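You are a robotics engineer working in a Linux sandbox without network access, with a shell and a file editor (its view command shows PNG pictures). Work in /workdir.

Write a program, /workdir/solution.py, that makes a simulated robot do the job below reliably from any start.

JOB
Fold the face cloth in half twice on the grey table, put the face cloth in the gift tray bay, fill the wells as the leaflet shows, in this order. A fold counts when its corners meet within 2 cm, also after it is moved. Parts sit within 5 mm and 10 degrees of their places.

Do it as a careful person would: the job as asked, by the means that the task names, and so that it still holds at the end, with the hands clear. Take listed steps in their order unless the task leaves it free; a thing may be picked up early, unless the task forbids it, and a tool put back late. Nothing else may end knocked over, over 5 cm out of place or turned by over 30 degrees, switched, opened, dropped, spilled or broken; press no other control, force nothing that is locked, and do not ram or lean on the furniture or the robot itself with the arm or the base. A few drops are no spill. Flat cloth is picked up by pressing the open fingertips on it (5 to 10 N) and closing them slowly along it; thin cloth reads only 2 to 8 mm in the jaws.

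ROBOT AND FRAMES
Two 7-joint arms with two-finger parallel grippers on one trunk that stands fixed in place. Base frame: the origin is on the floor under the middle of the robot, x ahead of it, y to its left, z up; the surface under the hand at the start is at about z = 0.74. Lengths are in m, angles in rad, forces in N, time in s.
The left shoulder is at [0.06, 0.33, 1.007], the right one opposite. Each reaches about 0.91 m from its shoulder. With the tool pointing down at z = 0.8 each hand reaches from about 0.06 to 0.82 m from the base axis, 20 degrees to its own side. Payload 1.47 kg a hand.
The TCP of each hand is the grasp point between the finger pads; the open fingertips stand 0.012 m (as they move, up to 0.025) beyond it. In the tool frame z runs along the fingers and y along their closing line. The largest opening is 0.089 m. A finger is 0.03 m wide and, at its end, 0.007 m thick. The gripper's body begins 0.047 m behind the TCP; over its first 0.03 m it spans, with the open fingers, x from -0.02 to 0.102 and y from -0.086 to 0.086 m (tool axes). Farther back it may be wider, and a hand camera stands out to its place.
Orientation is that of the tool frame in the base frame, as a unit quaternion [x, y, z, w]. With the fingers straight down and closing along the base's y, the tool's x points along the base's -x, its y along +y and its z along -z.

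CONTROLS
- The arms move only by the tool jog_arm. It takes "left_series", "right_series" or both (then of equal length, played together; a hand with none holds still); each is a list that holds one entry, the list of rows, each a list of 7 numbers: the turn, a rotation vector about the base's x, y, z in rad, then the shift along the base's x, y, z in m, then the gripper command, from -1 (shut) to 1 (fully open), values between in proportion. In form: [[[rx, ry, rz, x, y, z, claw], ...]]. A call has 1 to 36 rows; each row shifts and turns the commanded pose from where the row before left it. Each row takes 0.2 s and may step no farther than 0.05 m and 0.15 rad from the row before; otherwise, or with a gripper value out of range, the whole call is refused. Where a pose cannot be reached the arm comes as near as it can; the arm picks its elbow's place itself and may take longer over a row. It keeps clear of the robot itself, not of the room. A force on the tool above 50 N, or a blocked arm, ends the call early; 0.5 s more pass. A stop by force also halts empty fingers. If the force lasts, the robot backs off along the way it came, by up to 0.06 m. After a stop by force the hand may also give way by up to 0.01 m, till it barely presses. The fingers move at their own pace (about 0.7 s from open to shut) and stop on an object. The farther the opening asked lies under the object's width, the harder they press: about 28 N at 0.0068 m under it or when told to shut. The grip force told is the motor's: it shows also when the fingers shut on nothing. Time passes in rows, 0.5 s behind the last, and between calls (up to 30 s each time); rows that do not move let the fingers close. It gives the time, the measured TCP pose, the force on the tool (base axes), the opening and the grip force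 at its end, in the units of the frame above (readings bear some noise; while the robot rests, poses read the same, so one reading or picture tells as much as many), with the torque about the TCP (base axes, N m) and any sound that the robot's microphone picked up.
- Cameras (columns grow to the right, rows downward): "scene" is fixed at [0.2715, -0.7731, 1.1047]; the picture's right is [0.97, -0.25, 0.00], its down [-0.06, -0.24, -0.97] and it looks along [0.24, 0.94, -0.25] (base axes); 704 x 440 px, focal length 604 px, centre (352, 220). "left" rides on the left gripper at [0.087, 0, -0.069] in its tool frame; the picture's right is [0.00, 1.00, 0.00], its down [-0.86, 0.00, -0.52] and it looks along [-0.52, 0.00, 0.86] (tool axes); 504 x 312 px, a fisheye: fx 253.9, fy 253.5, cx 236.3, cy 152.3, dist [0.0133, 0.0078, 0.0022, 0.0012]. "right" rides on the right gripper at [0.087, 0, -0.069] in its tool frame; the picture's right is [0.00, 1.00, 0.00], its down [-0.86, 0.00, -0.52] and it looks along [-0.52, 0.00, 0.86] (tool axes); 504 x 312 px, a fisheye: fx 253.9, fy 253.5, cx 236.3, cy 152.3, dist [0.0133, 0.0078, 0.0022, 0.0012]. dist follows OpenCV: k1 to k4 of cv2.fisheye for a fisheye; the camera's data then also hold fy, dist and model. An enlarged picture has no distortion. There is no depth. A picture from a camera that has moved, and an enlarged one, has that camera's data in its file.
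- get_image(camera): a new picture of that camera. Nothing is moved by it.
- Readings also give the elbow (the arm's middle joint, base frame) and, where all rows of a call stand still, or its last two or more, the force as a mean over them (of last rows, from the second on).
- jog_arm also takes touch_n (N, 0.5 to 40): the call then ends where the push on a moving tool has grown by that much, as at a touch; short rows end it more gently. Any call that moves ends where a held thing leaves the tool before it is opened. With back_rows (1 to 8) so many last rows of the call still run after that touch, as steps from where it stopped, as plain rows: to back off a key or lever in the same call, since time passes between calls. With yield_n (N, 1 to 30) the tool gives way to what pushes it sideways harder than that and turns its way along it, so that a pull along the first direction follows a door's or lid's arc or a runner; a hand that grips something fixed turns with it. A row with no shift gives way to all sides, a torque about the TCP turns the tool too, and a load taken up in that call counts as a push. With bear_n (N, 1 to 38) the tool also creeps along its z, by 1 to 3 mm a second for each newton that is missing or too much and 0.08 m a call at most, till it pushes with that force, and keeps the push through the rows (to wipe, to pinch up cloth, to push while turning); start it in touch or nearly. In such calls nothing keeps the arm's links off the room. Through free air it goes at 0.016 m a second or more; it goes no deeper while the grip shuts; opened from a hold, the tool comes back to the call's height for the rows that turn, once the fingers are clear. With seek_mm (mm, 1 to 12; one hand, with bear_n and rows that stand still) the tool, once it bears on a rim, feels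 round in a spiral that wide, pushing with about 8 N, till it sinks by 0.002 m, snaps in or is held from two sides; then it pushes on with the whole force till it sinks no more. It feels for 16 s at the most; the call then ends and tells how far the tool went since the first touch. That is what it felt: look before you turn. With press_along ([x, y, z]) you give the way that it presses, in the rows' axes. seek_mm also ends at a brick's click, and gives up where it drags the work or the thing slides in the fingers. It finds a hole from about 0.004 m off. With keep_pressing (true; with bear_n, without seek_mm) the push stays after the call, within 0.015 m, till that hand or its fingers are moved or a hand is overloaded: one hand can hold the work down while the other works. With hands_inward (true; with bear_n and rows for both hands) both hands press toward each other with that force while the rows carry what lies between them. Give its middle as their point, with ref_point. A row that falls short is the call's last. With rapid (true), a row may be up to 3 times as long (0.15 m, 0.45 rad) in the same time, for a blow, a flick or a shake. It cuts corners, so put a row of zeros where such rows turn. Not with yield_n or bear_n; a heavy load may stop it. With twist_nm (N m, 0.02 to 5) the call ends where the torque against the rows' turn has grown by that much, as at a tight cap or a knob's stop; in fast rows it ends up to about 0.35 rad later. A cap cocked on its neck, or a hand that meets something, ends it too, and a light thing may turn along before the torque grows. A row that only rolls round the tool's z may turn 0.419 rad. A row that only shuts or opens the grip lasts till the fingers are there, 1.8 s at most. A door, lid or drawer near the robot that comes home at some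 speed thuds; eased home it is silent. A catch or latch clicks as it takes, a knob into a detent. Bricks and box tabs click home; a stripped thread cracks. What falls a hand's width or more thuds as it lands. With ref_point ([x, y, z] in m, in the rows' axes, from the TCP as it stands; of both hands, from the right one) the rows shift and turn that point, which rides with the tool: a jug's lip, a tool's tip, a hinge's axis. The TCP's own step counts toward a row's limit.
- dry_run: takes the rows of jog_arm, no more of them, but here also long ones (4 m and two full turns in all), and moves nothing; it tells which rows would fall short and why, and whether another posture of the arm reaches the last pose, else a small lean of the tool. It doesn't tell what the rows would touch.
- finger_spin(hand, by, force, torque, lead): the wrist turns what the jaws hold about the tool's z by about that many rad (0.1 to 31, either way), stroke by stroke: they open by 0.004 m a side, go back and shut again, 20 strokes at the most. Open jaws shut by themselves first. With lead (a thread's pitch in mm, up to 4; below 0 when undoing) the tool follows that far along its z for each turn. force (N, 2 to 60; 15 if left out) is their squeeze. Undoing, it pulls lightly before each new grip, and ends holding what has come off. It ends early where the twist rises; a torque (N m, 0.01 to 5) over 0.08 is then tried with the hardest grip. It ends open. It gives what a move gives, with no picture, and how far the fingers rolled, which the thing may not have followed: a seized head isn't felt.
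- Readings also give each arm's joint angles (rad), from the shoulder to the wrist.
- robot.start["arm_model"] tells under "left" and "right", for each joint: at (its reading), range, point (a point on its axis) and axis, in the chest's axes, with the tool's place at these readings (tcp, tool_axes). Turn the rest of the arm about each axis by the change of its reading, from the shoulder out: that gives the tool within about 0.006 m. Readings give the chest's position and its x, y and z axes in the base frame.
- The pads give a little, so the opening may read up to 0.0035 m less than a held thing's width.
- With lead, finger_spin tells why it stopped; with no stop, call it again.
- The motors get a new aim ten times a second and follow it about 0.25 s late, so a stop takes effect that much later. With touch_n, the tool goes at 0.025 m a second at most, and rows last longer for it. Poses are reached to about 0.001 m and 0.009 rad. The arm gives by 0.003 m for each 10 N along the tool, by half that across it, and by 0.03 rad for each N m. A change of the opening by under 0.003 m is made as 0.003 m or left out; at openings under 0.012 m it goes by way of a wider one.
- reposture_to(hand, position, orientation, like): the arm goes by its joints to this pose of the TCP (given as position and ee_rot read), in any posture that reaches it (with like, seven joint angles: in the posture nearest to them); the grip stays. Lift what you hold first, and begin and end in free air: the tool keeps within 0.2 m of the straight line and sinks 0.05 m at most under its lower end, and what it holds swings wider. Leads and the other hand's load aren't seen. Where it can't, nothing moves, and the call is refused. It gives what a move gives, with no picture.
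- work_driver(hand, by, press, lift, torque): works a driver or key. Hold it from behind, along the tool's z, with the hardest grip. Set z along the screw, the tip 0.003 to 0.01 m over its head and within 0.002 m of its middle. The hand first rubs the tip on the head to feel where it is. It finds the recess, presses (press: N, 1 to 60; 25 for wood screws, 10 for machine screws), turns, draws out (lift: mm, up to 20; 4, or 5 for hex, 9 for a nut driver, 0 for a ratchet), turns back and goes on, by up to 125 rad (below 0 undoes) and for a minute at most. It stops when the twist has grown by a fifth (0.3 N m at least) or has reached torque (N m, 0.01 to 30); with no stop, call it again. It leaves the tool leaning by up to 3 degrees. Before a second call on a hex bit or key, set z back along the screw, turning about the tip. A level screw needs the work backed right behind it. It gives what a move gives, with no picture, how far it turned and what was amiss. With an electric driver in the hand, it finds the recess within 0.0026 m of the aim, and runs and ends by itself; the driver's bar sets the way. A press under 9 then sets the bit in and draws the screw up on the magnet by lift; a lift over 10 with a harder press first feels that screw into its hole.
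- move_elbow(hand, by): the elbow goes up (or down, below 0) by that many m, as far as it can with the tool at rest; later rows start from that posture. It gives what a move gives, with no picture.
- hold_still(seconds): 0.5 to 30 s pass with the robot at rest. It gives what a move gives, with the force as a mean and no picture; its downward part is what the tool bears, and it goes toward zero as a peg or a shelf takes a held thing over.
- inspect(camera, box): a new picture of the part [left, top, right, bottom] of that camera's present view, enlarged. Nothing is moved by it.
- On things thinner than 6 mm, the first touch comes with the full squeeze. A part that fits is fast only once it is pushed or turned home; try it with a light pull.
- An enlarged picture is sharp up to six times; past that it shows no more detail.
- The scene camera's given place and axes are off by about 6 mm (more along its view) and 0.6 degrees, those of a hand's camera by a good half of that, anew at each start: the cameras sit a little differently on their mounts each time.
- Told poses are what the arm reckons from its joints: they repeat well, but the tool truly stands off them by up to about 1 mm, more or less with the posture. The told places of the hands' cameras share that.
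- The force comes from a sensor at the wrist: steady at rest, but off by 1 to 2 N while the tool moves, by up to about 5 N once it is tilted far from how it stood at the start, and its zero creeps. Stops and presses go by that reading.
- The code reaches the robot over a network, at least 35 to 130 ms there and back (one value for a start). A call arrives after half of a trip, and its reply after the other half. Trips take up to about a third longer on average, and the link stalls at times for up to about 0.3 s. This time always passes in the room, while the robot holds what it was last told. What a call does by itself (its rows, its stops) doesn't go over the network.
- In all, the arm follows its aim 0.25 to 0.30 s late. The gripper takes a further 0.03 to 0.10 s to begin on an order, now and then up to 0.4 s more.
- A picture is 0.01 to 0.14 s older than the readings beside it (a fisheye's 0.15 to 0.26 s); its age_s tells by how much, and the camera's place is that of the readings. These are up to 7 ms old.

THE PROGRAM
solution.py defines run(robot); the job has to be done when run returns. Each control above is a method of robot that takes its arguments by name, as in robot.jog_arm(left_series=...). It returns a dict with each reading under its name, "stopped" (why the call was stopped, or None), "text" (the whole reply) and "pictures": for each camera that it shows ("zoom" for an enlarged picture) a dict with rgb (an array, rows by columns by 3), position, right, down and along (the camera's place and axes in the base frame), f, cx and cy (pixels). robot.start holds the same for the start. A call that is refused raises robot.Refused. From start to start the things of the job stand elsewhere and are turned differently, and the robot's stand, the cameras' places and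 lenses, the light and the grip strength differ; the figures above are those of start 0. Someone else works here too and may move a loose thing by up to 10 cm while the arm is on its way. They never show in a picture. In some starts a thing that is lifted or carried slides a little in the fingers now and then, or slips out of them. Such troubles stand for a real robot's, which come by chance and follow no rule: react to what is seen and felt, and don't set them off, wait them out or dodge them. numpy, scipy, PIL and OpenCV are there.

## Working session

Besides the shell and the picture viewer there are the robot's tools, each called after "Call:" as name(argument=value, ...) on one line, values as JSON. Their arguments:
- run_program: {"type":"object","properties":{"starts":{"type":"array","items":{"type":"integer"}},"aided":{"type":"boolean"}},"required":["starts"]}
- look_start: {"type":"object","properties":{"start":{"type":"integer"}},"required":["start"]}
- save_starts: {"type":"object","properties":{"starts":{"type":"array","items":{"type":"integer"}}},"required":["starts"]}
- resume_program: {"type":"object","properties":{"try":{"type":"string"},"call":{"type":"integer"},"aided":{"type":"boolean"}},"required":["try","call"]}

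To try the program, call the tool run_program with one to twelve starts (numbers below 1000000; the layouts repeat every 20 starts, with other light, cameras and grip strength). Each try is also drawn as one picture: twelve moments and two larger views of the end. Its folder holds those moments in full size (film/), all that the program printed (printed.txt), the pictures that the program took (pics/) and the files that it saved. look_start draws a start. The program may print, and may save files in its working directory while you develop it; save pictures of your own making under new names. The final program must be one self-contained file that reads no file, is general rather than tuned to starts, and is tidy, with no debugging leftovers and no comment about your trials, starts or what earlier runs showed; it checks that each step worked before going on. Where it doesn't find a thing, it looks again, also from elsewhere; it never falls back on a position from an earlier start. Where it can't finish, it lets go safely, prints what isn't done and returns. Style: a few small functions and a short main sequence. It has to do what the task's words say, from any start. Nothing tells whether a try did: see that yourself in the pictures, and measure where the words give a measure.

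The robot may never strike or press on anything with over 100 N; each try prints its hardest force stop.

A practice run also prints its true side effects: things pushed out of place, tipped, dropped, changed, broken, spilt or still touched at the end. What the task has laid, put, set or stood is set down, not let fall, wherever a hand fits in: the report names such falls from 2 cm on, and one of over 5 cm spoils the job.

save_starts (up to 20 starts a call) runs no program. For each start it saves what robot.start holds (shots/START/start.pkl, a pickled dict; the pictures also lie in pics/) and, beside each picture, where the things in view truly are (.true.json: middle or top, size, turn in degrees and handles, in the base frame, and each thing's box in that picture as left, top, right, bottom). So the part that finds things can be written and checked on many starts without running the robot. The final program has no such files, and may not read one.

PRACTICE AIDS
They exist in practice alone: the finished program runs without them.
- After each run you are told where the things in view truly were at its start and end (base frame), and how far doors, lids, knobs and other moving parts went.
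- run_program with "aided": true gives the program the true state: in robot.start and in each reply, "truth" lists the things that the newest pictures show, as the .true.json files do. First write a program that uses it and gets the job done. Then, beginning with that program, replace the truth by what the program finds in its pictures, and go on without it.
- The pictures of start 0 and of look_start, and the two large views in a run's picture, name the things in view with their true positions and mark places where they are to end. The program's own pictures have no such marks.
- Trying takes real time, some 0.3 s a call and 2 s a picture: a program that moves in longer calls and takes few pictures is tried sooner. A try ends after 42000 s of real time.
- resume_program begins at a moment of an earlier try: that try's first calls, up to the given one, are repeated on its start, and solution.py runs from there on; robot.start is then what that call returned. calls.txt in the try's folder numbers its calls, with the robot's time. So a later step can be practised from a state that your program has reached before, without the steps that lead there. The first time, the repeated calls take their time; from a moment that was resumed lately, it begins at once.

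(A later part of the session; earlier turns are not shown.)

Call:
run_program(starts=[81,83,90,85,91,86,88,99,84,92,93,95], aided=true)

```text
start 81: the program ran to its end; ended at 134 s after 79 calls; force stops 0; side effects: none; picture: runs/022_start81/film.png
truly, at the start (base frame, m): face cloth middle [0.66, 0.234, 0.76], its own corners [[0.676, 0.307, 0.743], [0.604, 0.244, 0.743], [0.636, 0.093, 0.743], [0.762, 0.294, 0.744]], 36% lying open; grey table top [0.809, 0.211, 0.74], turned -90.0 degrees; gift tray bay top [0.726, -0.009, 0.744], turned -90.0 degrees; yellow guest soap middle [0.579, 0.034, 0.752], turned 156.0 degrees; orange guest soap middle [0.525, -0.276, 0.752], turned 79.0 degrees; red guest soap middle [0.568, 0.101, 0.752], turned -31.0 degrees; purple guest soap middle [0.497, 0.105, 0.752], turned -23.0 degrees; blue guest soap middle [0.516, -0.14, 0.752], turned 87.0 degrees; green guest soap middle [0.54, -0.044, 0.752], turned -143.0 degrees; bath oil vial middle [0.569, -0.222, 0.774], turned 165.0 degrees; bath oil vial middle [0.47, -0.245, 0.774], turned 148.0 degrees; lip balm stick middle [0.568, -0.128, 0.772], turned 81.0 degrees; lip balm stick middle [0.463, -0.183, 0.772], turned -126.0 degrees; lip balm stick middle [0.463, -0.071, 0.772], turned 82.0 degrees; yellow soap strip middle [0.699, -0.336, 0.747], turned -1.0 degrees; gift tray middle [0.726, -0.087, 0.752], turned -90.0 degrees
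truly, at the end (base frame, m): face cloth middle [0.736, -0.016, 0.758], its own corners [[0.793, 0.042, 0.747], [0.786, 0.05, 0.766], [0.792, 0.057, 0.762], [0.792, 0.052, 0.756]], 26% lying open; grey table top [0.809, 0.211, 0.74], turned -90.0 degrees; gift tray bay top [0.726, -0.009, 0.744], turned -90.0 degrees; yellow guest soap middle [0.579, 0.034, 0.752], turned 156.0 degrees; orange guest soap middle [0.525, -0.276, 0.752], turned 79.0 degrees; red guest soap middle [0.568, 0.101, 0.752], turned -31.0 degrees; purple guest soap middle [0.497, 0.105, 0.752], turned -23.0 degrees; blue guest soap middle [0.516, -0.14, 0.752], turned 87.0 degrees; green guest soap middle [0.54, -0.044, 0.752], turned -143.0 degrees; bath oil vial middle [0.569, -0.222, 0.774], turned 165.0 degrees; bath oil vial middle [0.47, -0.245, 0.774], turned 148.0 degrees; lip balm stick middle [0.568, -0.128, 0.772], turned 81.0 degrees; lip balm stick middle [0.463, -0.183, 0.772], turned -126.0 degrees; lip balm stick middle [0.463, -0.071, 0.772], turned 82.0 degrees; gift tray middle [0.726, -0.087, 0.752], turned -90.0 degrees; gift leaflet middle [0.965, 0.047, 0.873], turned -85.0 degrees

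start 83: the program ran to its end; ended at 161 s after 87 calls; force stops 0; side effects: none; picture: runs/022_start83/film.png
truly, at the start (base frame, m): face cloth middle [0.61, 0.384, 0.76], its own corners [[0.626, 0.457, 0.743], [0.554, 0.394, 0.743], [0.586, 0.243, 0.743], [0.712, 0.444, 0.744]], 36% lying open; grey table top [0.759, 0.361, 0.74], turned -90.0 degrees; gift tray bay top [0.676, 0.141, 0.744], turned -90.0 degrees; yellow guest soap middle [0.463, 0.241, 0.752], turned -67.0 degrees; orange guest soap middle [0.444, -0.084, 0.752], turned -134.0 degrees; red guest soap middle [0.509, 0.168, 0.752], turned 169.0 degrees; purple guest soap middle [0.524, 0.06, 0.752], turned 170.0 degrees; blue guest soap middle [0.428, 0.052, 0.752], turned -47.0 degrees; green guest soap middle [0.528, 0.244, 0.752], turned -91.0 degrees; bath oil vial middle [0.411, 0.139, 0.774], turned 178.0 degrees; bath oil vial middle [0.436, -0.019, 0.774], turned 98.0 degrees; lip balm stick middle [0.4, 0.233, 0.772], turned -170.0 degrees; lip balm stick middle [0.442, 0.181, 0.772], turned -96.0 degrees; lip balm stick middle [0.479, -0.017, 0.772], turned 16.0 degrees; yellow soap strip middle [0.649, -0.186, 0.747], turned -1.0 degrees; purple soap strip middle [0.649, -0.229, 0.747], turned 0.0 degrees
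truly, at the end (base frame, m): face cloth middle [0.676, 0.142, 0.756], its own corners [[0.741, 0.207, 0.749], [0.741, 0.198, 0.767], [0.739, 0.213, 0.762], [0.736, 0.213, 0.755]], 26% lying open; grey table top [0.759, 0.361, 0.74], turned -90.0 degrees; gift tray bay top [0.676, 0.141, 0.744], turned -90.0 degrees; yellow guest soap middle [0.463, 0.241, 0.752], turned -67.0 degrees; orange guest soap middle [0.444, -0.084, 0.752], turned -134.0 degrees; red guest soap middle [0.509, 0.168, 0.752], turned 169.0 degrees; purple guest soap middle [0.524, 0.06, 0.752], turned 170.0 degrees; blue guest soap middle [0.428, 0.052, 0.752], turned -47.0 degrees; green guest soap middle [0.528, 0.244, 0.752], turned -91.0 degrees; bath oil vial middle [0.411, 0.139, 0.774], turned 178.0 degrees; bath oil vial middle [0.436, -0.019, 0.774], turned 98.0 degrees; lip balm stick middle [0.468, 0.115, 0.772], turned -170.0 degrees; lip balm stick middle [0.442, 0.181, 0.772], turned -96.0 degrees; lip balm stick middle [0.479, -0.017, 0.772], turned 16.0 degrees; gift tray middle [0.676, 0.063, 0.752], turned -90.0 degrees; gift leaflet middle [0.903, 0.093, 0.873], turned -88.0 degrees

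start 90: the program ran to its end; ended at 166 s after 95 calls; force stops 0; side effects: none; picture: runs/022_start90/film.png
truly, at the start (base frame, m): face cloth middle [0.51, 0.234, 0.76], its own corners [[0.526, 0.307, 0.743], [0.454, 0.244, 0.743], [0.486, 0.093, 0.743], [0.612, 0.294, 0.744]], 36% lying open; grey table top [0.659, 0.211, 0.74], turned -90.0 degrees; gift tray bay top [0.576, -0.009, 0.744], turned -90.0 degrees; yellow guest soap middle [0.422, 0.025, 0.752], turned 76.0 degrees; orange guest soap middle [0.343, 0.006, 0.752], turned -145.0 degrees; red guest soap middle [0.357, 0.084, 0.752], turned 97.0 degrees; purple guest soap middle [0.422, -0.217, 0.752], turned -167.0 degrees; blue guest soap middle [0.359, -0.186, 0.752], turned 91.0 degrees; green guest soap middle [0.365, -0.107, 0.752], turned 85.0 degrees; bath oil vial middle [0.442, 0.105, 0.774], turned 73.0 degrees; bath oil vial middle [0.405, -0.052, 0.774], turned -52.0 degrees; lip balm stick middle [0.307, 0.151, 0.772], turned 24.0 degrees; lip balm stick middle [0.305, -0.262, 0.772], turned 177.0 degrees; lip balm stick middle [0.303, -0.137, 0.772], turned -89.0 degrees; gift tray middle [0.576, -0.087, 0.752], turned -90.0 degrees; yellow soap strip middle [0.549, -0.336, 0.747], turned -1.0 degrees
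truly, at the end (base frame, m): face cloth middle [0.58, -0.014, 0.756], its own corners [[0.646, 0.051, 0.748], [0.644, 0.043, 0.769], [0.64, 0.059, 0.764], [0.641, 0.055, 0.757]], 27% lying open; grey table top [0.659, 0.211, 0.74], turned -90.0 degrees; gift tray bay top [0.576, -0.009, 0.744], turned -90.0 degrees; yellow guest soap middle [0.422, 0.025, 0.752], turned 76.0 degrees; orange guest soap middle [0.343, 0.006, 0.752], turned -145.0 degrees; red guest soap middle [0.357, 0.084, 0.752], turned 97.0 degrees; purple guest soap middle [0.422, -0.217, 0.752], turned -167.0 degrees; blue guest soap middle [0.359, -0.186, 0.752], turned 91.0 degrees; green guest soap middle [0.365, -0.107, 0.752], turned 85.0 degrees; bath oil vial middle [0.321, -0.055, 0.774], turned 73.0 degrees; bath oil vial middle [0.405, -0.052, 0.774], turned -52.0 degrees; lip balm stick middle [0.43, -0.107, 0.772], turned 24.0 degrees; lip balm stick middle [0.305, -0.262, 0.772], turned 177.0 degrees; lip balm stick middle [0.303, -0.137, 0.772], turned -89.0 degrees; gift tray middle [0.576, -0.087, 0.752], turned -90.0 degrees; orange soap strip middle [0.549, -0.467, 0.747], turned -1.0 degrees

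start 85: the program ran to its end; ended at 146 s after 79 calls; force stops 0; side effects: none; picture: runs/022_start85/film.png
truly, at the start (base frame, m): face cloth middle [0.66, 0.334, 0.76], its own corners [[0.676, 0.407, 0.743], [0.604, 0.344, 0.743], [0.636, 0.192, 0.743], [0.762, 0.394, 0.744]], 36% lying open; grey table top [0.809, 0.311, 0.74], turned -90.0 degrees; gift tray bay top [0.726, 0.09, 0.744], turned -90.0 degrees; yellow guest soap middle [0.449, 0.199, 0.752], turned -61.0 degrees; orange guest soap middle [0.483, 0.058, 0.752], turned 109.0 degrees; red guest soap middle [0.527, 0.186, 0.752], turned 51.0 degrees; purple guest soap middle [0.5, -0.134, 0.752], turned 105.0 degrees; blue guest soap middle [0.58, 0.029, 0.752], turned -26.0 degrees; green guest soap middle [0.569, -0.048, 0.752], turned -19.0 degrees; bath oil vial middle [0.53, 0.118, 0.774], turned -94.0 degrees; bath oil vial middle [0.505, -0.079, 0.774], turned -17.0 degrees; lip balm stick middle [0.487, 0.116, 0.772], turned -113.0 degrees; lip balm stick middle [0.557, -0.124, 0.772], turned 95.0 degrees; lip balm stick middle [0.505, -0.008, 0.772], turned 20.0 degrees; yellow soap strip middle [0.699, -0.236, 0.747], turned -1.0 degrees; gift tray middle [0.726, 0.013, 0.752], turned -90.0 degrees
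truly, at the end (base frame, m): face cloth middle [0.724, 0.085, 0.757], its own corners [[0.786, 0.149, 0.75], [0.789, 0.142, 0.768], [0.79, 0.153, 0.763], [0.782, 0.157, 0.756]], 27% lying open; grey table top [0.809, 0.311, 0.74], turned -90.0 degrees; gift tray bay top [0.726, 0.09, 0.744], turned -90.0 degrees; yellow guest soap middle [0.449, 0.199, 0.752], turned -61.0 degrees; orange guest soap middle [0.483, 0.058, 0.752], turned 109.0 degrees; red guest soap middle [0.527, 0.186, 0.752], turned 51.0 degrees; purple guest soap middle [0.5, -0.134, 0.752], turned 105.0 degrees; blue guest soap middle [0.58, 0.029, 0.752], turned -26.0 degrees; green guest soap middle [0.569, -0.048, 0.752], turned -19.0 degrees; bath oil vial middle [0.53, 0.118, 0.774], turned -94.0 degrees; bath oil vial middle [0.505, -0.079, 0.774], turned -17.0 degrees; lip balm stick middle [0.487, 0.116, 0.772], turned -113.0 degrees; lip balm stick middle [0.557, -0.124, 0.772], turned 95.0 degrees; lip balm stick middle [0.505, -0.008, 0.772], turned 20.0 degrees; gift tray middle [0.726, 0.013, 0.752], turned -90.0 degrees; gift leaflet middle [0.987, 0.079, 0.873], turned -101.0 degrees

start 91: the program ran to its end; ended at 160 s after 87 calls; force stops 0; side effects: none; picture: runs/022_start91/film.png
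truly, at the start (base frame, m): face cloth middle [0.56, 0.234, 0.76], its own corners [[0.576, 0.307, 0.743], [0.504, 0.244, 0.743], [0.536, 0.093, 0.743], [0.662, 0.294, 0.744]], 36% lying open; grey table top [0.709, 0.211, 0.74], turned -90.0 degrees; gift tray bay top [0.626, -0.009, 0.744], turned -90.0 degrees; yellow guest soap middle [0.476, -0.032, 0.752], turned 1.0 degrees; orange guest soap middle [0.385, 0.022, 0.752], turned 155.0 degrees; red guest soap middle [0.362, 0.19, 0.752], turned -159.0 degrees; purple guest soap middle [0.472, 0.07, 0.752], turned 50.0 degrees; blue guest soap middle [0.411, -0.241, 0.752], turned -146.0 degrees; green guest soap middle [0.41, -0.069, 0.752], turned -4.0 degrees; bath oil vial middle [0.474, -0.231, 0.774], turned -50.0 degrees; bath oil vial middle [0.38, -0.131, 0.774], turned 3.0 degrees; lip balm stick middle [0.484, -0.185, 0.772], turned 3.0 degrees; lip balm stick middle [0.369, -0.178, 0.772], turned 106.0 degrees; lip balm stick middle [0.411, -0.175, 0.772], turned 35.0 degrees; yellow soap strip middle [0.599, -0.336, 0.747], turned -1.0 degrees; purple soap strip middle [0.599, -0.38, 0.747], turned 0.0 degrees
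truly, at the end (base frame, m): face cloth middle [0.633, -0.01, 0.756], its own corners [[0.693, 0.055, 0.748], [0.693, 0.049, 0.767], [0.695, 0.062, 0.763], [0.688, 0.064, 0.754]], 27% lying open; grey table top [0.709, 0.211, 0.74], turned -90.0 degrees; gift tray bay top [0.626, -0.009, 0.744], turned -90.0 degrees; yellow guest soap middle [0.476, -0.032, 0.752], turned 1.0 degrees; orange guest soap middle [0.385, 0.022, 0.752], turned 155.0 degrees; red guest soap middle [0.471, -0.099, 0.752], turned -158.0 degrees; purple guest soap middle [0.472, 0.07, 0.752], turned 50.0 degrees; blue guest soap middle [0.411, -0.241, 0.752], turned -146.0 degrees; green guest soap middle [0.41, -0.069, 0.752], turned -4.0 degrees; bath oil vial middle [0.474, -0.231, 0.774], turned -50.0 degrees; bath oil vial middle [0.38, -0.131, 0.774], turned 3.0 degrees; lip balm stick middle [0.484, -0.185, 0.772], turned 3.0 degrees; lip balm stick middle [0.369, -0.178, 0.772], turned 106.0 degrees; lip balm stick middle [0.411, -0.175, 0.772], turned 35.0 degrees; gift tray middle [0.626, -0.087, 0.752], turned -90.0 degrees; orange soap strip middle [0.599, -0.467, 0.747], turned -1.0 degrees

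start 86: the program ran to its end; ended at 157 s after 87 calls; force stops 0; side effects: none; picture: runs/022_start86/film.png
truly, at the start (base frame, m): face cloth middle [0.66, 0.334, 0.76], its own corners [[0.676, 0.407, 0.743], [0.604, 0.344, 0.743], [0.636, 0.193, 0.743], [0.762, 0.394, 0.744]], 36% lying open; grey table top [0.809, 0.311, 0.74], turned -90.0 degrees; gift tray bay top [0.726, 0.091, 0.744], turned -90.0 degrees; yellow guest soap middle [0.476, 0.134, 0.752], turned 97.0 degrees; orange guest soap middle [0.54, 0.046, 0.752], turned -81.0 degrees; red guest soap middle [0.571, 0.127, 0.752], turned -24.0 degrees; purple guest soap middle [0.586, -0.137, 0.752], turned -163.0 degrees; blue guest soap middle [0.459, -0.03, 0.752], turned 6.0 degrees; green guest soap middle [0.557, -0.02, 0.752], turned -103.0 degrees; bath oil vial middle [0.53, -0.085, 0.774], turned 2.0 degrees; bath oil vial middle [0.457, -0.141, 0.774], turned 156.0 degrees; lip balm stick middle [0.555, 0.197, 0.772], turned 36.0 degrees; lip balm stick middle [0.511, -0.165, 0.772], turned -50.0 degrees; lip balm stick middle [0.462, 0.083, 0.772], turned -50.0 degrees; gift tray middle [0.726, 0.013, 0.752], turned -90.0 degrees; yellow soap strip middle [0.699, -0.236, 0.747], turned -1.0 degrees
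truly, at the end (base frame, m): face cloth middle [0.731, 0.083, 0.757], its own corners [[0.79, 0.152, 0.748], [0.795, 0.144, 0.768], [0.791, 0.156, 0.762], [0.786, 0.157, 0.755]], 27% lying open; grey table top [0.809, 0.311, 0.74], turned -90.0 degrees; gift tray bay top [0.726, 0.091, 0.744], turned -90.0 degrees; yellow guest soap middle [0.476, 0.134, 0.752], turned 97.0 degrees; orange guest soap middle [0.54, 0.046, 0.752], turned -81.0 degrees; red guest soap middle [0.571, 0.127, 0.752], turned -24.0 degrees; purple guest soap middle [0.586, -0.137, 0.752], turned -163.0 degrees; blue guest soap middle [0.459, -0.03, 0.752], turned 6.0 degrees; green guest soap middle [0.557, -0.02, 0.752], turned -103.0 degrees; bath oil vial middle [0.53, -0.085, 0.774], turned 2.0 degrees; bath oil vial middle [0.457, -0.141, 0.774], turned 156.0 degrees; lip balm stick middle [0.526, 0.17, 0.772], turned 36.0 degrees; lip balm stick middle [0.511, -0.165, 0.772], turned -50.0 degrees; lip balm stick middle [0.462, 0.083, 0.772], turned -50.0 degrees; gift tray middle [0.726, 0.013, 0.752], turned -90.0 degrees; red soap strip middle [0.699, -0.453, 0.747], turned 1.0 degrees

start 88: the program ran to its end; ended at 167 s after 87 calls; force stops 0; side effects: none; picture: runs/022_start88/film.png
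truly, at the start (base frame, m): face cloth middle [0.61, 0.234, 0.76], its own corners [[0.626, 0.307, 0.743], [0.554, 0.244, 0.743], [0.586, 0.093, 0.743], [0.712, 0.294, 0.744]], 36% lying open; grey table top [0.759, 0.211, 0.74], turned -90.0 degrees; gift tray bay top [0.676, -0.009, 0.744], turned -90.0 degrees; yellow guest soap middle [0.492, 0.019, 0.752], turned 163.0 degrees; orange guest soap middle [0.412, -0.001, 0.752], turned 79.0 degrees; red guest soap middle [0.521, 0.103, 0.752], turned 167.0 degrees; purple guest soap middle [0.441, -0.249, 0.752], turned -121.0 degrees; blue guest soap middle [0.433, -0.171, 0.752], turned -123.0 degrees; green guest soap middle [0.484, -0.107, 0.752], turned 81.0 degrees; bath oil vial middle [0.405, 0.172, 0.774], turned -11.0 degrees; bath oil vial middle [0.512, -0.037, 0.774], turned -44.0 degrees; lip balm stick middle [0.521, -0.229, 0.772], turned -156.0 degrees; lip balm stick middle [0.533, -0.104, 0.772], turned 28.0 degrees; lip balm stick middle [0.427, -0.096, 0.772], turned 53.0 degrees; yellow soap strip middle [0.649, -0.336, 0.747], turned -1.0 degrees; gift tray middle [0.676, -0.087, 0.752], turned -90.0 degrees
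truly, at the end (base frame, m): face cloth middle [0.674, -0.014, 0.757], its own corners [[0.734, 0.048, 0.747], [0.736, 0.046, 0.767], [0.74, 0.056, 0.764], [0.737, 0.055, 0.756]], 27% lying open; grey table top [0.759, 0.211, 0.74], turned -90.0 degrees; gift tray bay top [0.676, -0.009, 0.744], turned -90.0 degrees; yellow guest soap middle [0.492, 0.019, 0.752], turned 163.0 degrees; orange guest soap middle [0.412, -0.001, 0.752], turned 79.0 degrees; red guest soap middle [0.521, 0.103, 0.752], turned 167.0 degrees; purple guest soap middle [0.441, -0.249, 0.752], turned -121.0 degrees; blue guest soap middle [0.433, -0.171, 0.752], turned -123.0 degrees; green guest soap middle [0.484, -0.107, 0.752], turned 81.0 degrees; bath oil vial middle [0.414, 0.065, 0.774], turned -10.0 degrees; bath oil vial middle [0.512, -0.037, 0.774], turned -44.0 degrees; lip balm stick middle [0.521, -0.229, 0.772], turned -156.0 degrees; lip balm stick middle [0.533, -0.104, 0.772], turned 28.0 degrees; lip balm stick middle [0.427, -0.096, 0.772], turned 53.0 degrees; gift tray middle [0.676, -0.087, 0.752], turned -90.0 degrees; orange soap strip middle [0.649, -0.466, 0.747], turned -1.0 degrees

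start 99: the program ran to its end; ended at 471 s after 253 calls; force stops 0; side effects: none; picture: runs/022_start99/film.png
truly, at the start (base frame, m): face cloth middle [0.56, 0.334, 0.76], its own corners [[0.576, 0.407, 0.743], [0.504, 0.344, 0.743], [0.536, 0.193, 0.743], [0.662, 0.394, 0.744]], 36% lying open; grey table top [0.709, 0.311, 0.74], turned -90.0 degrees; gift tray bay top [0.626, 0.091, 0.744], turned -90.0 degrees; yellow guest soap middle [0.464, 0.094, 0.752], turned 76.0 degrees; orange guest soap middle [0.403, 0.067, 0.752], turned 85.0 degrees; red guest soap middle [0.362, 0.191, 0.752], turned -151.0 degrees; purple guest soap middle [0.487, -0.084, 0.752], turned 104.0 degrees; blue guest soap middle [0.343, -0.005, 0.752], turned 61.0 degrees; green guest soap middle [0.427, -0.013, 0.752], turned 97.0 degrees; bath oil vial middle [0.379, 0.122, 0.774], turned 147.0 degrees; bath oil vial middle [0.364, -0.104, 0.774], turned 82.0 degrees; lip balm stick middle [0.451, 0.15, 0.772], turned -87.0 degrees; lip balm stick middle [0.476, 0.302, 0.772], turned -79.0 degrees; lip balm stick middle [0.458, 0.202, 0.772], turned -67.0 degrees; gift tray middle [0.626, 0.013, 0.752], turned -90.0 degrees; yellow soap strip middle [0.599, -0.236, 0.747], turned -1.0 degrees
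truly, at the end (base frame, m): face cloth middle [0.629, 0.091, 0.756], its own corners [[0.693, 0.162, 0.755], [0.693, 0.159, 0.749], [0.695, 0.147, 0.769], [0.686, 0.164, 0.76]], 27% lying open; grey table top [0.709, 0.311, 0.74], turned -90.0 degrees; gift tray bay top [0.626, 0.091, 0.744], turned -90.0 degrees; yellow guest soap middle [0.464, 0.094, 0.752], turned 76.0 degrees; orange guest soap middle [0.403, 0.067, 0.752], turned 85.0 degrees; red guest soap middle [0.362, 0.191, 0.752], turned -151.0 degrees; purple guest soap middle [0.487, -0.084, 0.752], turned 104.0 degrees; blue guest soap middle [0.343, -0.005, 0.752], turned 61.0 degrees; green guest soap middle [0.427, -0.013, 0.752], turned 97.0 degrees; bath oil vial middle [0.379, 0.122, 0.774], turned 147.0 degrees; bath oil vial middle [0.364, -0.104, 0.774], turned 82.0 degrees; lip balm stick middle [0.451, 0.15, 0.772], turned -87.0 degrees; lip balm stick middle [0.422, -0.08, 0.772], turned -79.0 degrees; lip balm stick middle [0.477, 0.03, 0.772], turned -68.0 degrees; gift tray middle [0.626, 0.013, 0.752], turned -90.0 degrees; red soap strip middle [0.599, -0.454, 0.747], turned 1.0 degrees

start 84: the program ran to its end; ended at 154 s after 90 calls; force stops 0; side effects: none; picture: runs/022_start84/film.png
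truly, at the start (base frame, m): face cloth middle [0.51, 0.184, 0.76], its own corners [[0.526, 0.257, 0.743], [0.454, 0.194, 0.743], [0.486, 0.043, 0.743], [0.612, 0.244, 0.744]], 36% lying open; grey table top [0.659, 0.161, 0.74], turned -90.0 degrees; gift tray bay top [0.576, -0.059, 0.744], turned -90.0 degrees; yellow guest soap middle [0.304, 0.12, 0.752], turned 173.0 degrees; orange guest soap middle [0.34, -0.091, 0.752], turned 80.0 degrees; red guest soap middle [0.394, -0.003, 0.752], turned 126.0 degrees; purple guest soap middle [0.425, -0.269, 0.752], turned 109.0 degrees; blue guest soap middle [0.35, -0.251, 0.752], turned -59.0 degrees; green guest soap middle [0.406, -0.13, 0.752], turned -99.0 degrees; bath oil vial middle [0.4, -0.071, 0.774], turned -99.0 degrees; bath oil vial middle [0.326, -0.311, 0.774], turned 28.0 degrees; lip balm stick middle [0.397, -0.183, 0.772], turned 25.0 degrees; lip balm stick middle [0.355, -0.148, 0.772], turned -122.0 degrees; lip balm stick middle [0.45, -0.201, 0.772], turned -94.0 degrees; gift tray middle [0.576, -0.137, 0.752], turned -90.0 degrees; yellow soap strip middle [0.549, -0.386, 0.747], turned -1.0 degrees
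truly, at the end (base frame, m): face cloth middle [0.578, -0.069, 0.757], its own corners [[0.637, -0.008, 0.747], [0.648, -0.01, 0.767], [0.646, 0.003, 0.761], [0.639, -0.004, 0.754]], 26% lying open; grey table top [0.659, 0.161, 0.74], turned -90.0 degrees; gift tray bay top [0.576, -0.059, 0.744], turned -90.0 degrees; yellow guest soap middle [0.314, 0.014, 0.752], turned 173.0 degrees; orange guest soap middle [0.34, -0.091, 0.752], turned 80.0 degrees; red guest soap middle [0.394, -0.003, 0.752], turned 126.0 degrees; purple guest soap middle [0.425, -0.269, 0.752], turned 109.0 degrees; blue guest soap middle [0.35, -0.251, 0.752], turned -59.0 degrees; green guest soap middle [0.406, -0.13, 0.752], turned -99.0 degrees; bath oil vial middle [0.4, -0.071, 0.774], turned -99.0 degrees; bath oil vial middle [0.326, -0.311, 0.774], turned 28.0 degrees; lip balm stick middle [0.397, -0.183, 0.772], turned 25.0 degrees; lip balm stick middle [0.355, -0.148, 0.772], turned -122.0 degrees; lip balm stick middle [0.45, -0.201, 0.772], turned -94.0 degrees; gift tray middle [0.576, -0.137, 0.752], turned -90.0 degrees; purple soap strip middle [0.549, -0.43, 0.747], turned 0.0 degrees

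start 92: the program ran to its end; ended at 174 s after 112 calls; force stops 0; side effects: none; picture: runs/022_start92/film.png
truly, at the start (base frame, m): face cloth middle [0.56, 0.234, 0.76], its own corners [[0.576, 0.307, 0.743], [0.504, 0.244, 0.743], [0.536, 0.093, 0.743], [0.662, 0.294, 0.744]], 36% lying open; grey table top [0.709, 0.211, 0.74], turned -90.0 degrees; gift tray bay top [0.626, -0.009, 0.744], turned -90.0 degrees; yellow guest soap middle [0.473, 0.093, 0.752], turned 48.0 degrees; orange guest soap middle [0.435, -0.038, 0.752], turned 85.0 degrees; red guest soap middle [0.399, 0.079, 0.752], turned 90.0 degrees; purple guest soap middle [0.446, 0.02, 0.752], turned 174.0 degrees; blue guest soap middle [0.392, -0.149, 0.752], turned -87.0 degrees; green guest soap middle [0.478, -0.152, 0.752], turned 115.0 degrees; bath oil vial middle [0.363, -0.008, 0.774], turned 147.0 degrees; bath oil vial middle [0.445, -0.232, 0.774], turned -108.0 degrees; lip balm stick middle [0.351, 0.077, 0.772], turned -33.0 degrees; lip balm stick middle [0.378, -0.235, 0.772], turned -155.0 degrees; lip balm stick middle [0.362, -0.101, 0.772], turned 166.0 degrees; gift tray middle [0.626, -0.087, 0.752], turned -90.0 degrees; yellow soap strip middle [0.599, -0.336, 0.747], turned -1.0 degrees
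truly, at the end (base frame, m): face cloth middle [0.56, 0.234, 0.76], its own corners [[0.576, 0.307, 0.743], [0.504, 0.244, 0.743], [0.536, 0.093, 0.743], [0.662, 0.294, 0.744]], 36% lying open; grey table top [0.709, 0.211, 0.74], turned -90.0 degrees; gift tray bay top [0.626, -0.009, 0.744], turned -90.0 degrees; yellow guest soap middle [0.473, 0.093, 0.752], turned 48.0 degrees; orange guest soap middle [0.435, -0.038, 0.752], turned 85.0 degrees; red guest soap middle [0.567, -0.131, 0.756], turned 92.0 degrees; purple guest soap middle [0.446, 0.02, 0.752], turned 174.0 degrees; blue guest soap middle [0.439, -0.234, 0.752], turned -138.0 degrees; green guest soap middle [0.656, -0.159, 0.766], turned 117.0 degrees; bath oil vial middle [0.453, -0.204, 0.753], turned 57.0 degrees; bath oil vial middle [0.395, -0.151, 0.753], turned -67.0 degrees; lip balm stick middle [0.38, -0.079, 0.749], turned -125.0 degrees; lip balm stick middle [0.666, -0.206, 0.763], turned -115.0 degrees; lip balm stick middle [0.44, -0.161, 0.749], turned -61.0 degrees; gift tray middle [0.626, -0.087, 0.752], turned -90.0 degrees; yellow soap strip middle [0.599, -0.336, 0.747], turned -1.0 degrees

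start 93: the program ran to its end; ended at 176 s after 114 calls; force stops 0; side effects: none; picture: runs/022_start93/film.png
truly, at the start (base frame, m): face cloth middle [0.56, 0.284, 0.76], its own corners [[0.576, 0.357, 0.743], [0.504, 0.294, 0.743], [0.536, 0.143, 0.743], [0.662, 0.344, 0.744]], 36% lying open; grey table top [0.709, 0.261, 0.74], turned -90.0 degrees; gift tray bay top [0.626, 0.041, 0.744], turned -90.0 degrees; yellow guest soap middle [0.483, 0.075, 0.752], turned 84.0 degrees; orange guest soap middle [0.363, 0.208, 0.752], turned -110.0 degrees; red guest soap middle [0.48, 0.154, 0.752], turned -177.0 degrees; purple guest soap middle [0.471, -0.188, 0.752], turned 85.0 degrees; blue guest soap middle [0.372, -0.054, 0.752], turned 46.0 degrees; green guest soap middle [0.439, -0.129, 0.752], turned -6.0 degrees; bath oil vial middle [0.416, 0.051, 0.774], turned 6.0 degrees; bath oil vial middle [0.491, -0.106, 0.774], turned -74.0 degrees; lip balm stick middle [0.498, -0.02, 0.772], turned -96.0 degrees; lip balm stick middle [0.365, 0.124, 0.772], turned -110.0 degrees; lip balm stick middle [0.383, -0.128, 0.772], turned -68.0 degrees; yellow soap strip middle [0.599, -0.286, 0.747], turned -1.0 degrees; purple soap strip middle [0.599, -0.33, 0.747], turned 0.0 degrees
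truly, at the end (base frame, m): face cloth middle [0.56, 0.284, 0.76], its own corners [[0.576, 0.357, 0.743], [0.504, 0.294, 0.743], [0.536, 0.143, 0.743], [0.662, 0.344, 0.744]], 36% lying open; grey table top [0.709, 0.261, 0.74], turned -90.0 degrees; gift tray bay top [0.626, 0.041, 0.744], turned -90.0 degrees; yellow guest soap middle [0.483, 0.075, 0.752], turned 84.0 degrees; orange guest soap middle [0.363, 0.208, 0.752], turned -110.0 degrees; red guest soap middle [0.572, -0.083, 0.762], turned -177.0 degrees; purple guest soap middle [0.468, -0.191, 0.752], turned 86.0 degrees; blue guest soap middle [0.438, -0.149, 0.752], turned 34.0 degrees; green guest soap middle [0.656, -0.108, 0.766], turned 11.0 degrees; bath oil vial middle [0.399, 0.102, 0.753], turned 111.0 degrees; bath oil vial middle [0.407, -0.091, 0.753], turned -57.0 degrees; lip balm stick middle [0.406, 0.0, 0.749], turned -118.0 degrees; lip balm stick middle [0.374, 0.06, 0.749], turned -124.0 degrees; lip balm stick middle [0.663, -0.18, 0.763], turned -71.0 degrees; yellow soap strip middle [0.599, -0.286, 0.747], turned -1.0 degrees; gift tray middle [0.626, -0.037, 0.752], turned -90.0 degrees

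start 95: the program ran to its end; ended at 157 s after 95 calls; force stops 0; side effects: none; picture: runs/022_start95/film.png
truly, at the start (base frame, m): face cloth middle [0.56, 0.284, 0.76], its own corners [[0.576, 0.357, 0.743], [0.504, 0.294, 0.743], [0.536, 0.142, 0.743], [0.662, 0.344, 0.744]], 36% lying open; grey table top [0.709, 0.261, 0.74], turned -90.0 degrees; gift tray bay top [0.626, 0.04, 0.744], turned -90.0 degrees; yellow guest soap middle [0.436, 0.113, 0.752], turned -92.0 degrees; orange guest soap middle [0.381, 0.008, 0.752], turned 97.0 degrees; red guest soap middle [0.373, 0.128, 0.752], turned -113.0 degrees; purple guest soap middle [0.439, -0.138, 0.752], turned -89.0 degrees; blue guest soap middle [0.476, -0.201, 0.752], turned -173.0 degrees; green guest soap middle [0.418, -0.078, 0.752], turned 107.0 degrees; bath oil vial middle [0.416, 0.06, 0.774], turned -106.0 degrees; bath oil vial middle [0.368, -0.14, 0.774], turned -1.0 degrees; lip balm stick middle [0.487, 0.057, 0.772], turned 60.0 degrees; lip balm stick middle [0.363, -0.044, 0.772], turned 47.0 degrees; lip balm stick middle [0.455, 0.016, 0.772], turned 103.0 degrees; gift tray middle [0.626, -0.037, 0.752], turned -90.0 degrees; yellow soap strip middle [0.599, -0.286, 0.747], turned -1.0 degrees
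truly, at the end (base frame, m):
```

```bash
cd /workdir; ls; wc -l src/*.py dev.py solution.py; cat solution.py
```

```text
__pycache__
build.sh
calib013.pkl
dev.py
lg.sh
lib.py
mont.py
old_carry.txt
pics
pp.py
prog.py
runs
see.py
shots
snaps.py
solution.py
src
src_021
start0
sub.py
t1.py
t10.py
t11.py
t12.py
t13.py
t14.py
t15.py
t16.py
t17.py
t18.py
t19.py
t2.py
t3.py
t4.py
t5.py
t6.py
t7.py
t8.py
t8h.py
t9.py
tops.py
tsee.py
v
views.py
viz.py
  135 src/a_head.py
  107 src/b_arms.py
  113 src/c_see.py
  138 src/d_scene.py
  194 src/e_parts.py
  380 src/f_cloth.py
    4 src/z_main.py
   89 dev.py
   44 solution.py
 1204 total
import sys; sys.path.insert(0,'/workdir')
import prog as P, dev
from dev import *
from prog import *
def R1(arms,a): release(arms,SHOULDER,0.018)
def R2(arms,a): release_toward(arms,{'left':a-45,'right':a-135})
def R3(arms,a): release_toward(arms,{'left':a-45,'right':a-135},0.015)
def scatter(spy,scene,s):
    arms=scene.arms; rng=np.random.default_rng(s)
    def get(kind):
        p=min([p for p in scene.parts if p.kind==kind],key=lambda p:p.at[1]); return pick(scene,p,least_lean('right',p.at,TABLE+.03,outward('right',p.at)))
    def drop(kind,xy,z,facing,tilt):
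        foot=get(kind)
        if foot is None: return
        l=facing_and_lean(arms.pose('right')[1])[1]; t=tool(facing,max(l,least_lean('right',xy,.78,facing)))
        carry(scene,SHAPES[kind],foot,xy,t); arms.move({'right':[foot_at(foot,xy,z+.006,tool(facing,facing_and_lean(t)[1]+tilt)),Via()]})
        arms.move({'right':[Via(opening=SHAPES[kind].width+.014),Via(),Via(),Via(arms.pose('right')[0]+.1*UP)]})
    drop('red',on_tray(scene.tray,np.add(WELLS[0].at,.011*toward(rng.uniform(0,360)))),FOAM,0,0)
    drop('green',on_tray(scene.tray,(0.03,0)),FOAM,0,0)
    drop('blue',on_tray(scene.tray,(-.104,-.05)),WALL,0,0)
    drop('balm',on_tray(scene.tray,(0.07,-.06)),FOAM,rng.uniform(-30,60),25)
    for k in('vial','balm','vial','balm'):
        xy=free_spot(scene,scene.tray[:2]+[-.2,rng.uniform(-.1,.2)]); drop(k,xy,TABLE,rng.uniform(-40,110),30); scene.parts.append(Part('purple',xy)); 
    arms.asked['right']=OPEN; log('overview',spy.n); scene.overview()
    for f in(90,0,-60): arms.look('right',at_height(scene.tray[:2],FOAM),f,.3,.2)
    log('close',spy.n)
    for t in [t for t in spy.truth if t.get('tilt',0)>8 and ('vial' in t['name'] or 'balm' in t['name'] or 'guest' in t['name'])]:
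        log(t); arms.look('right',np.array(t['centre']),20,.2,.09)
def run(robot):
    spy=Spy(robot); s=start_no(); keep_pictures(P,spy); watch_cloth(P,spy)
    trace(P,spy,'first_fold shake_out drag second_fold smooth slide take_open_side lay_in_bay',args=False)
    v=V[s]; P.REST['right']=Via((0.47,-0.45,1.12),tool(-10,10))
    f=P.look_at_cloth
    def g(*a):
        c=f(*a); log('   pic',spy.n,'F%d R%d %d %d a%d'%(c.folds,c.ragged,c.length*1000,c.width*1000,c.along),cstr(spy,spy.O)); return c
    P.look_at_cloth=g
    r=P.Arms.reposture
    def rp(self,hand,via): log('REPOSTURE',spy.n,hand); r(self,hand,via)
    P.Arms.reposture=rp
    arms=P.Arms(spy); scene=P.Scene(arms)
    if v is None: return scatter(spy,scene,s)
    log('variant',v.__name__); P.corner_release=v; P.LAND=.017 if v is R3 else .012
    log('done',P.cloth_into_bay(scene))
V={81:R1,83:R1,90:R1,85:R2,91:R2,86:R2,88:R3,99:R3,84:R3,92:None,93:None,95:None}
```

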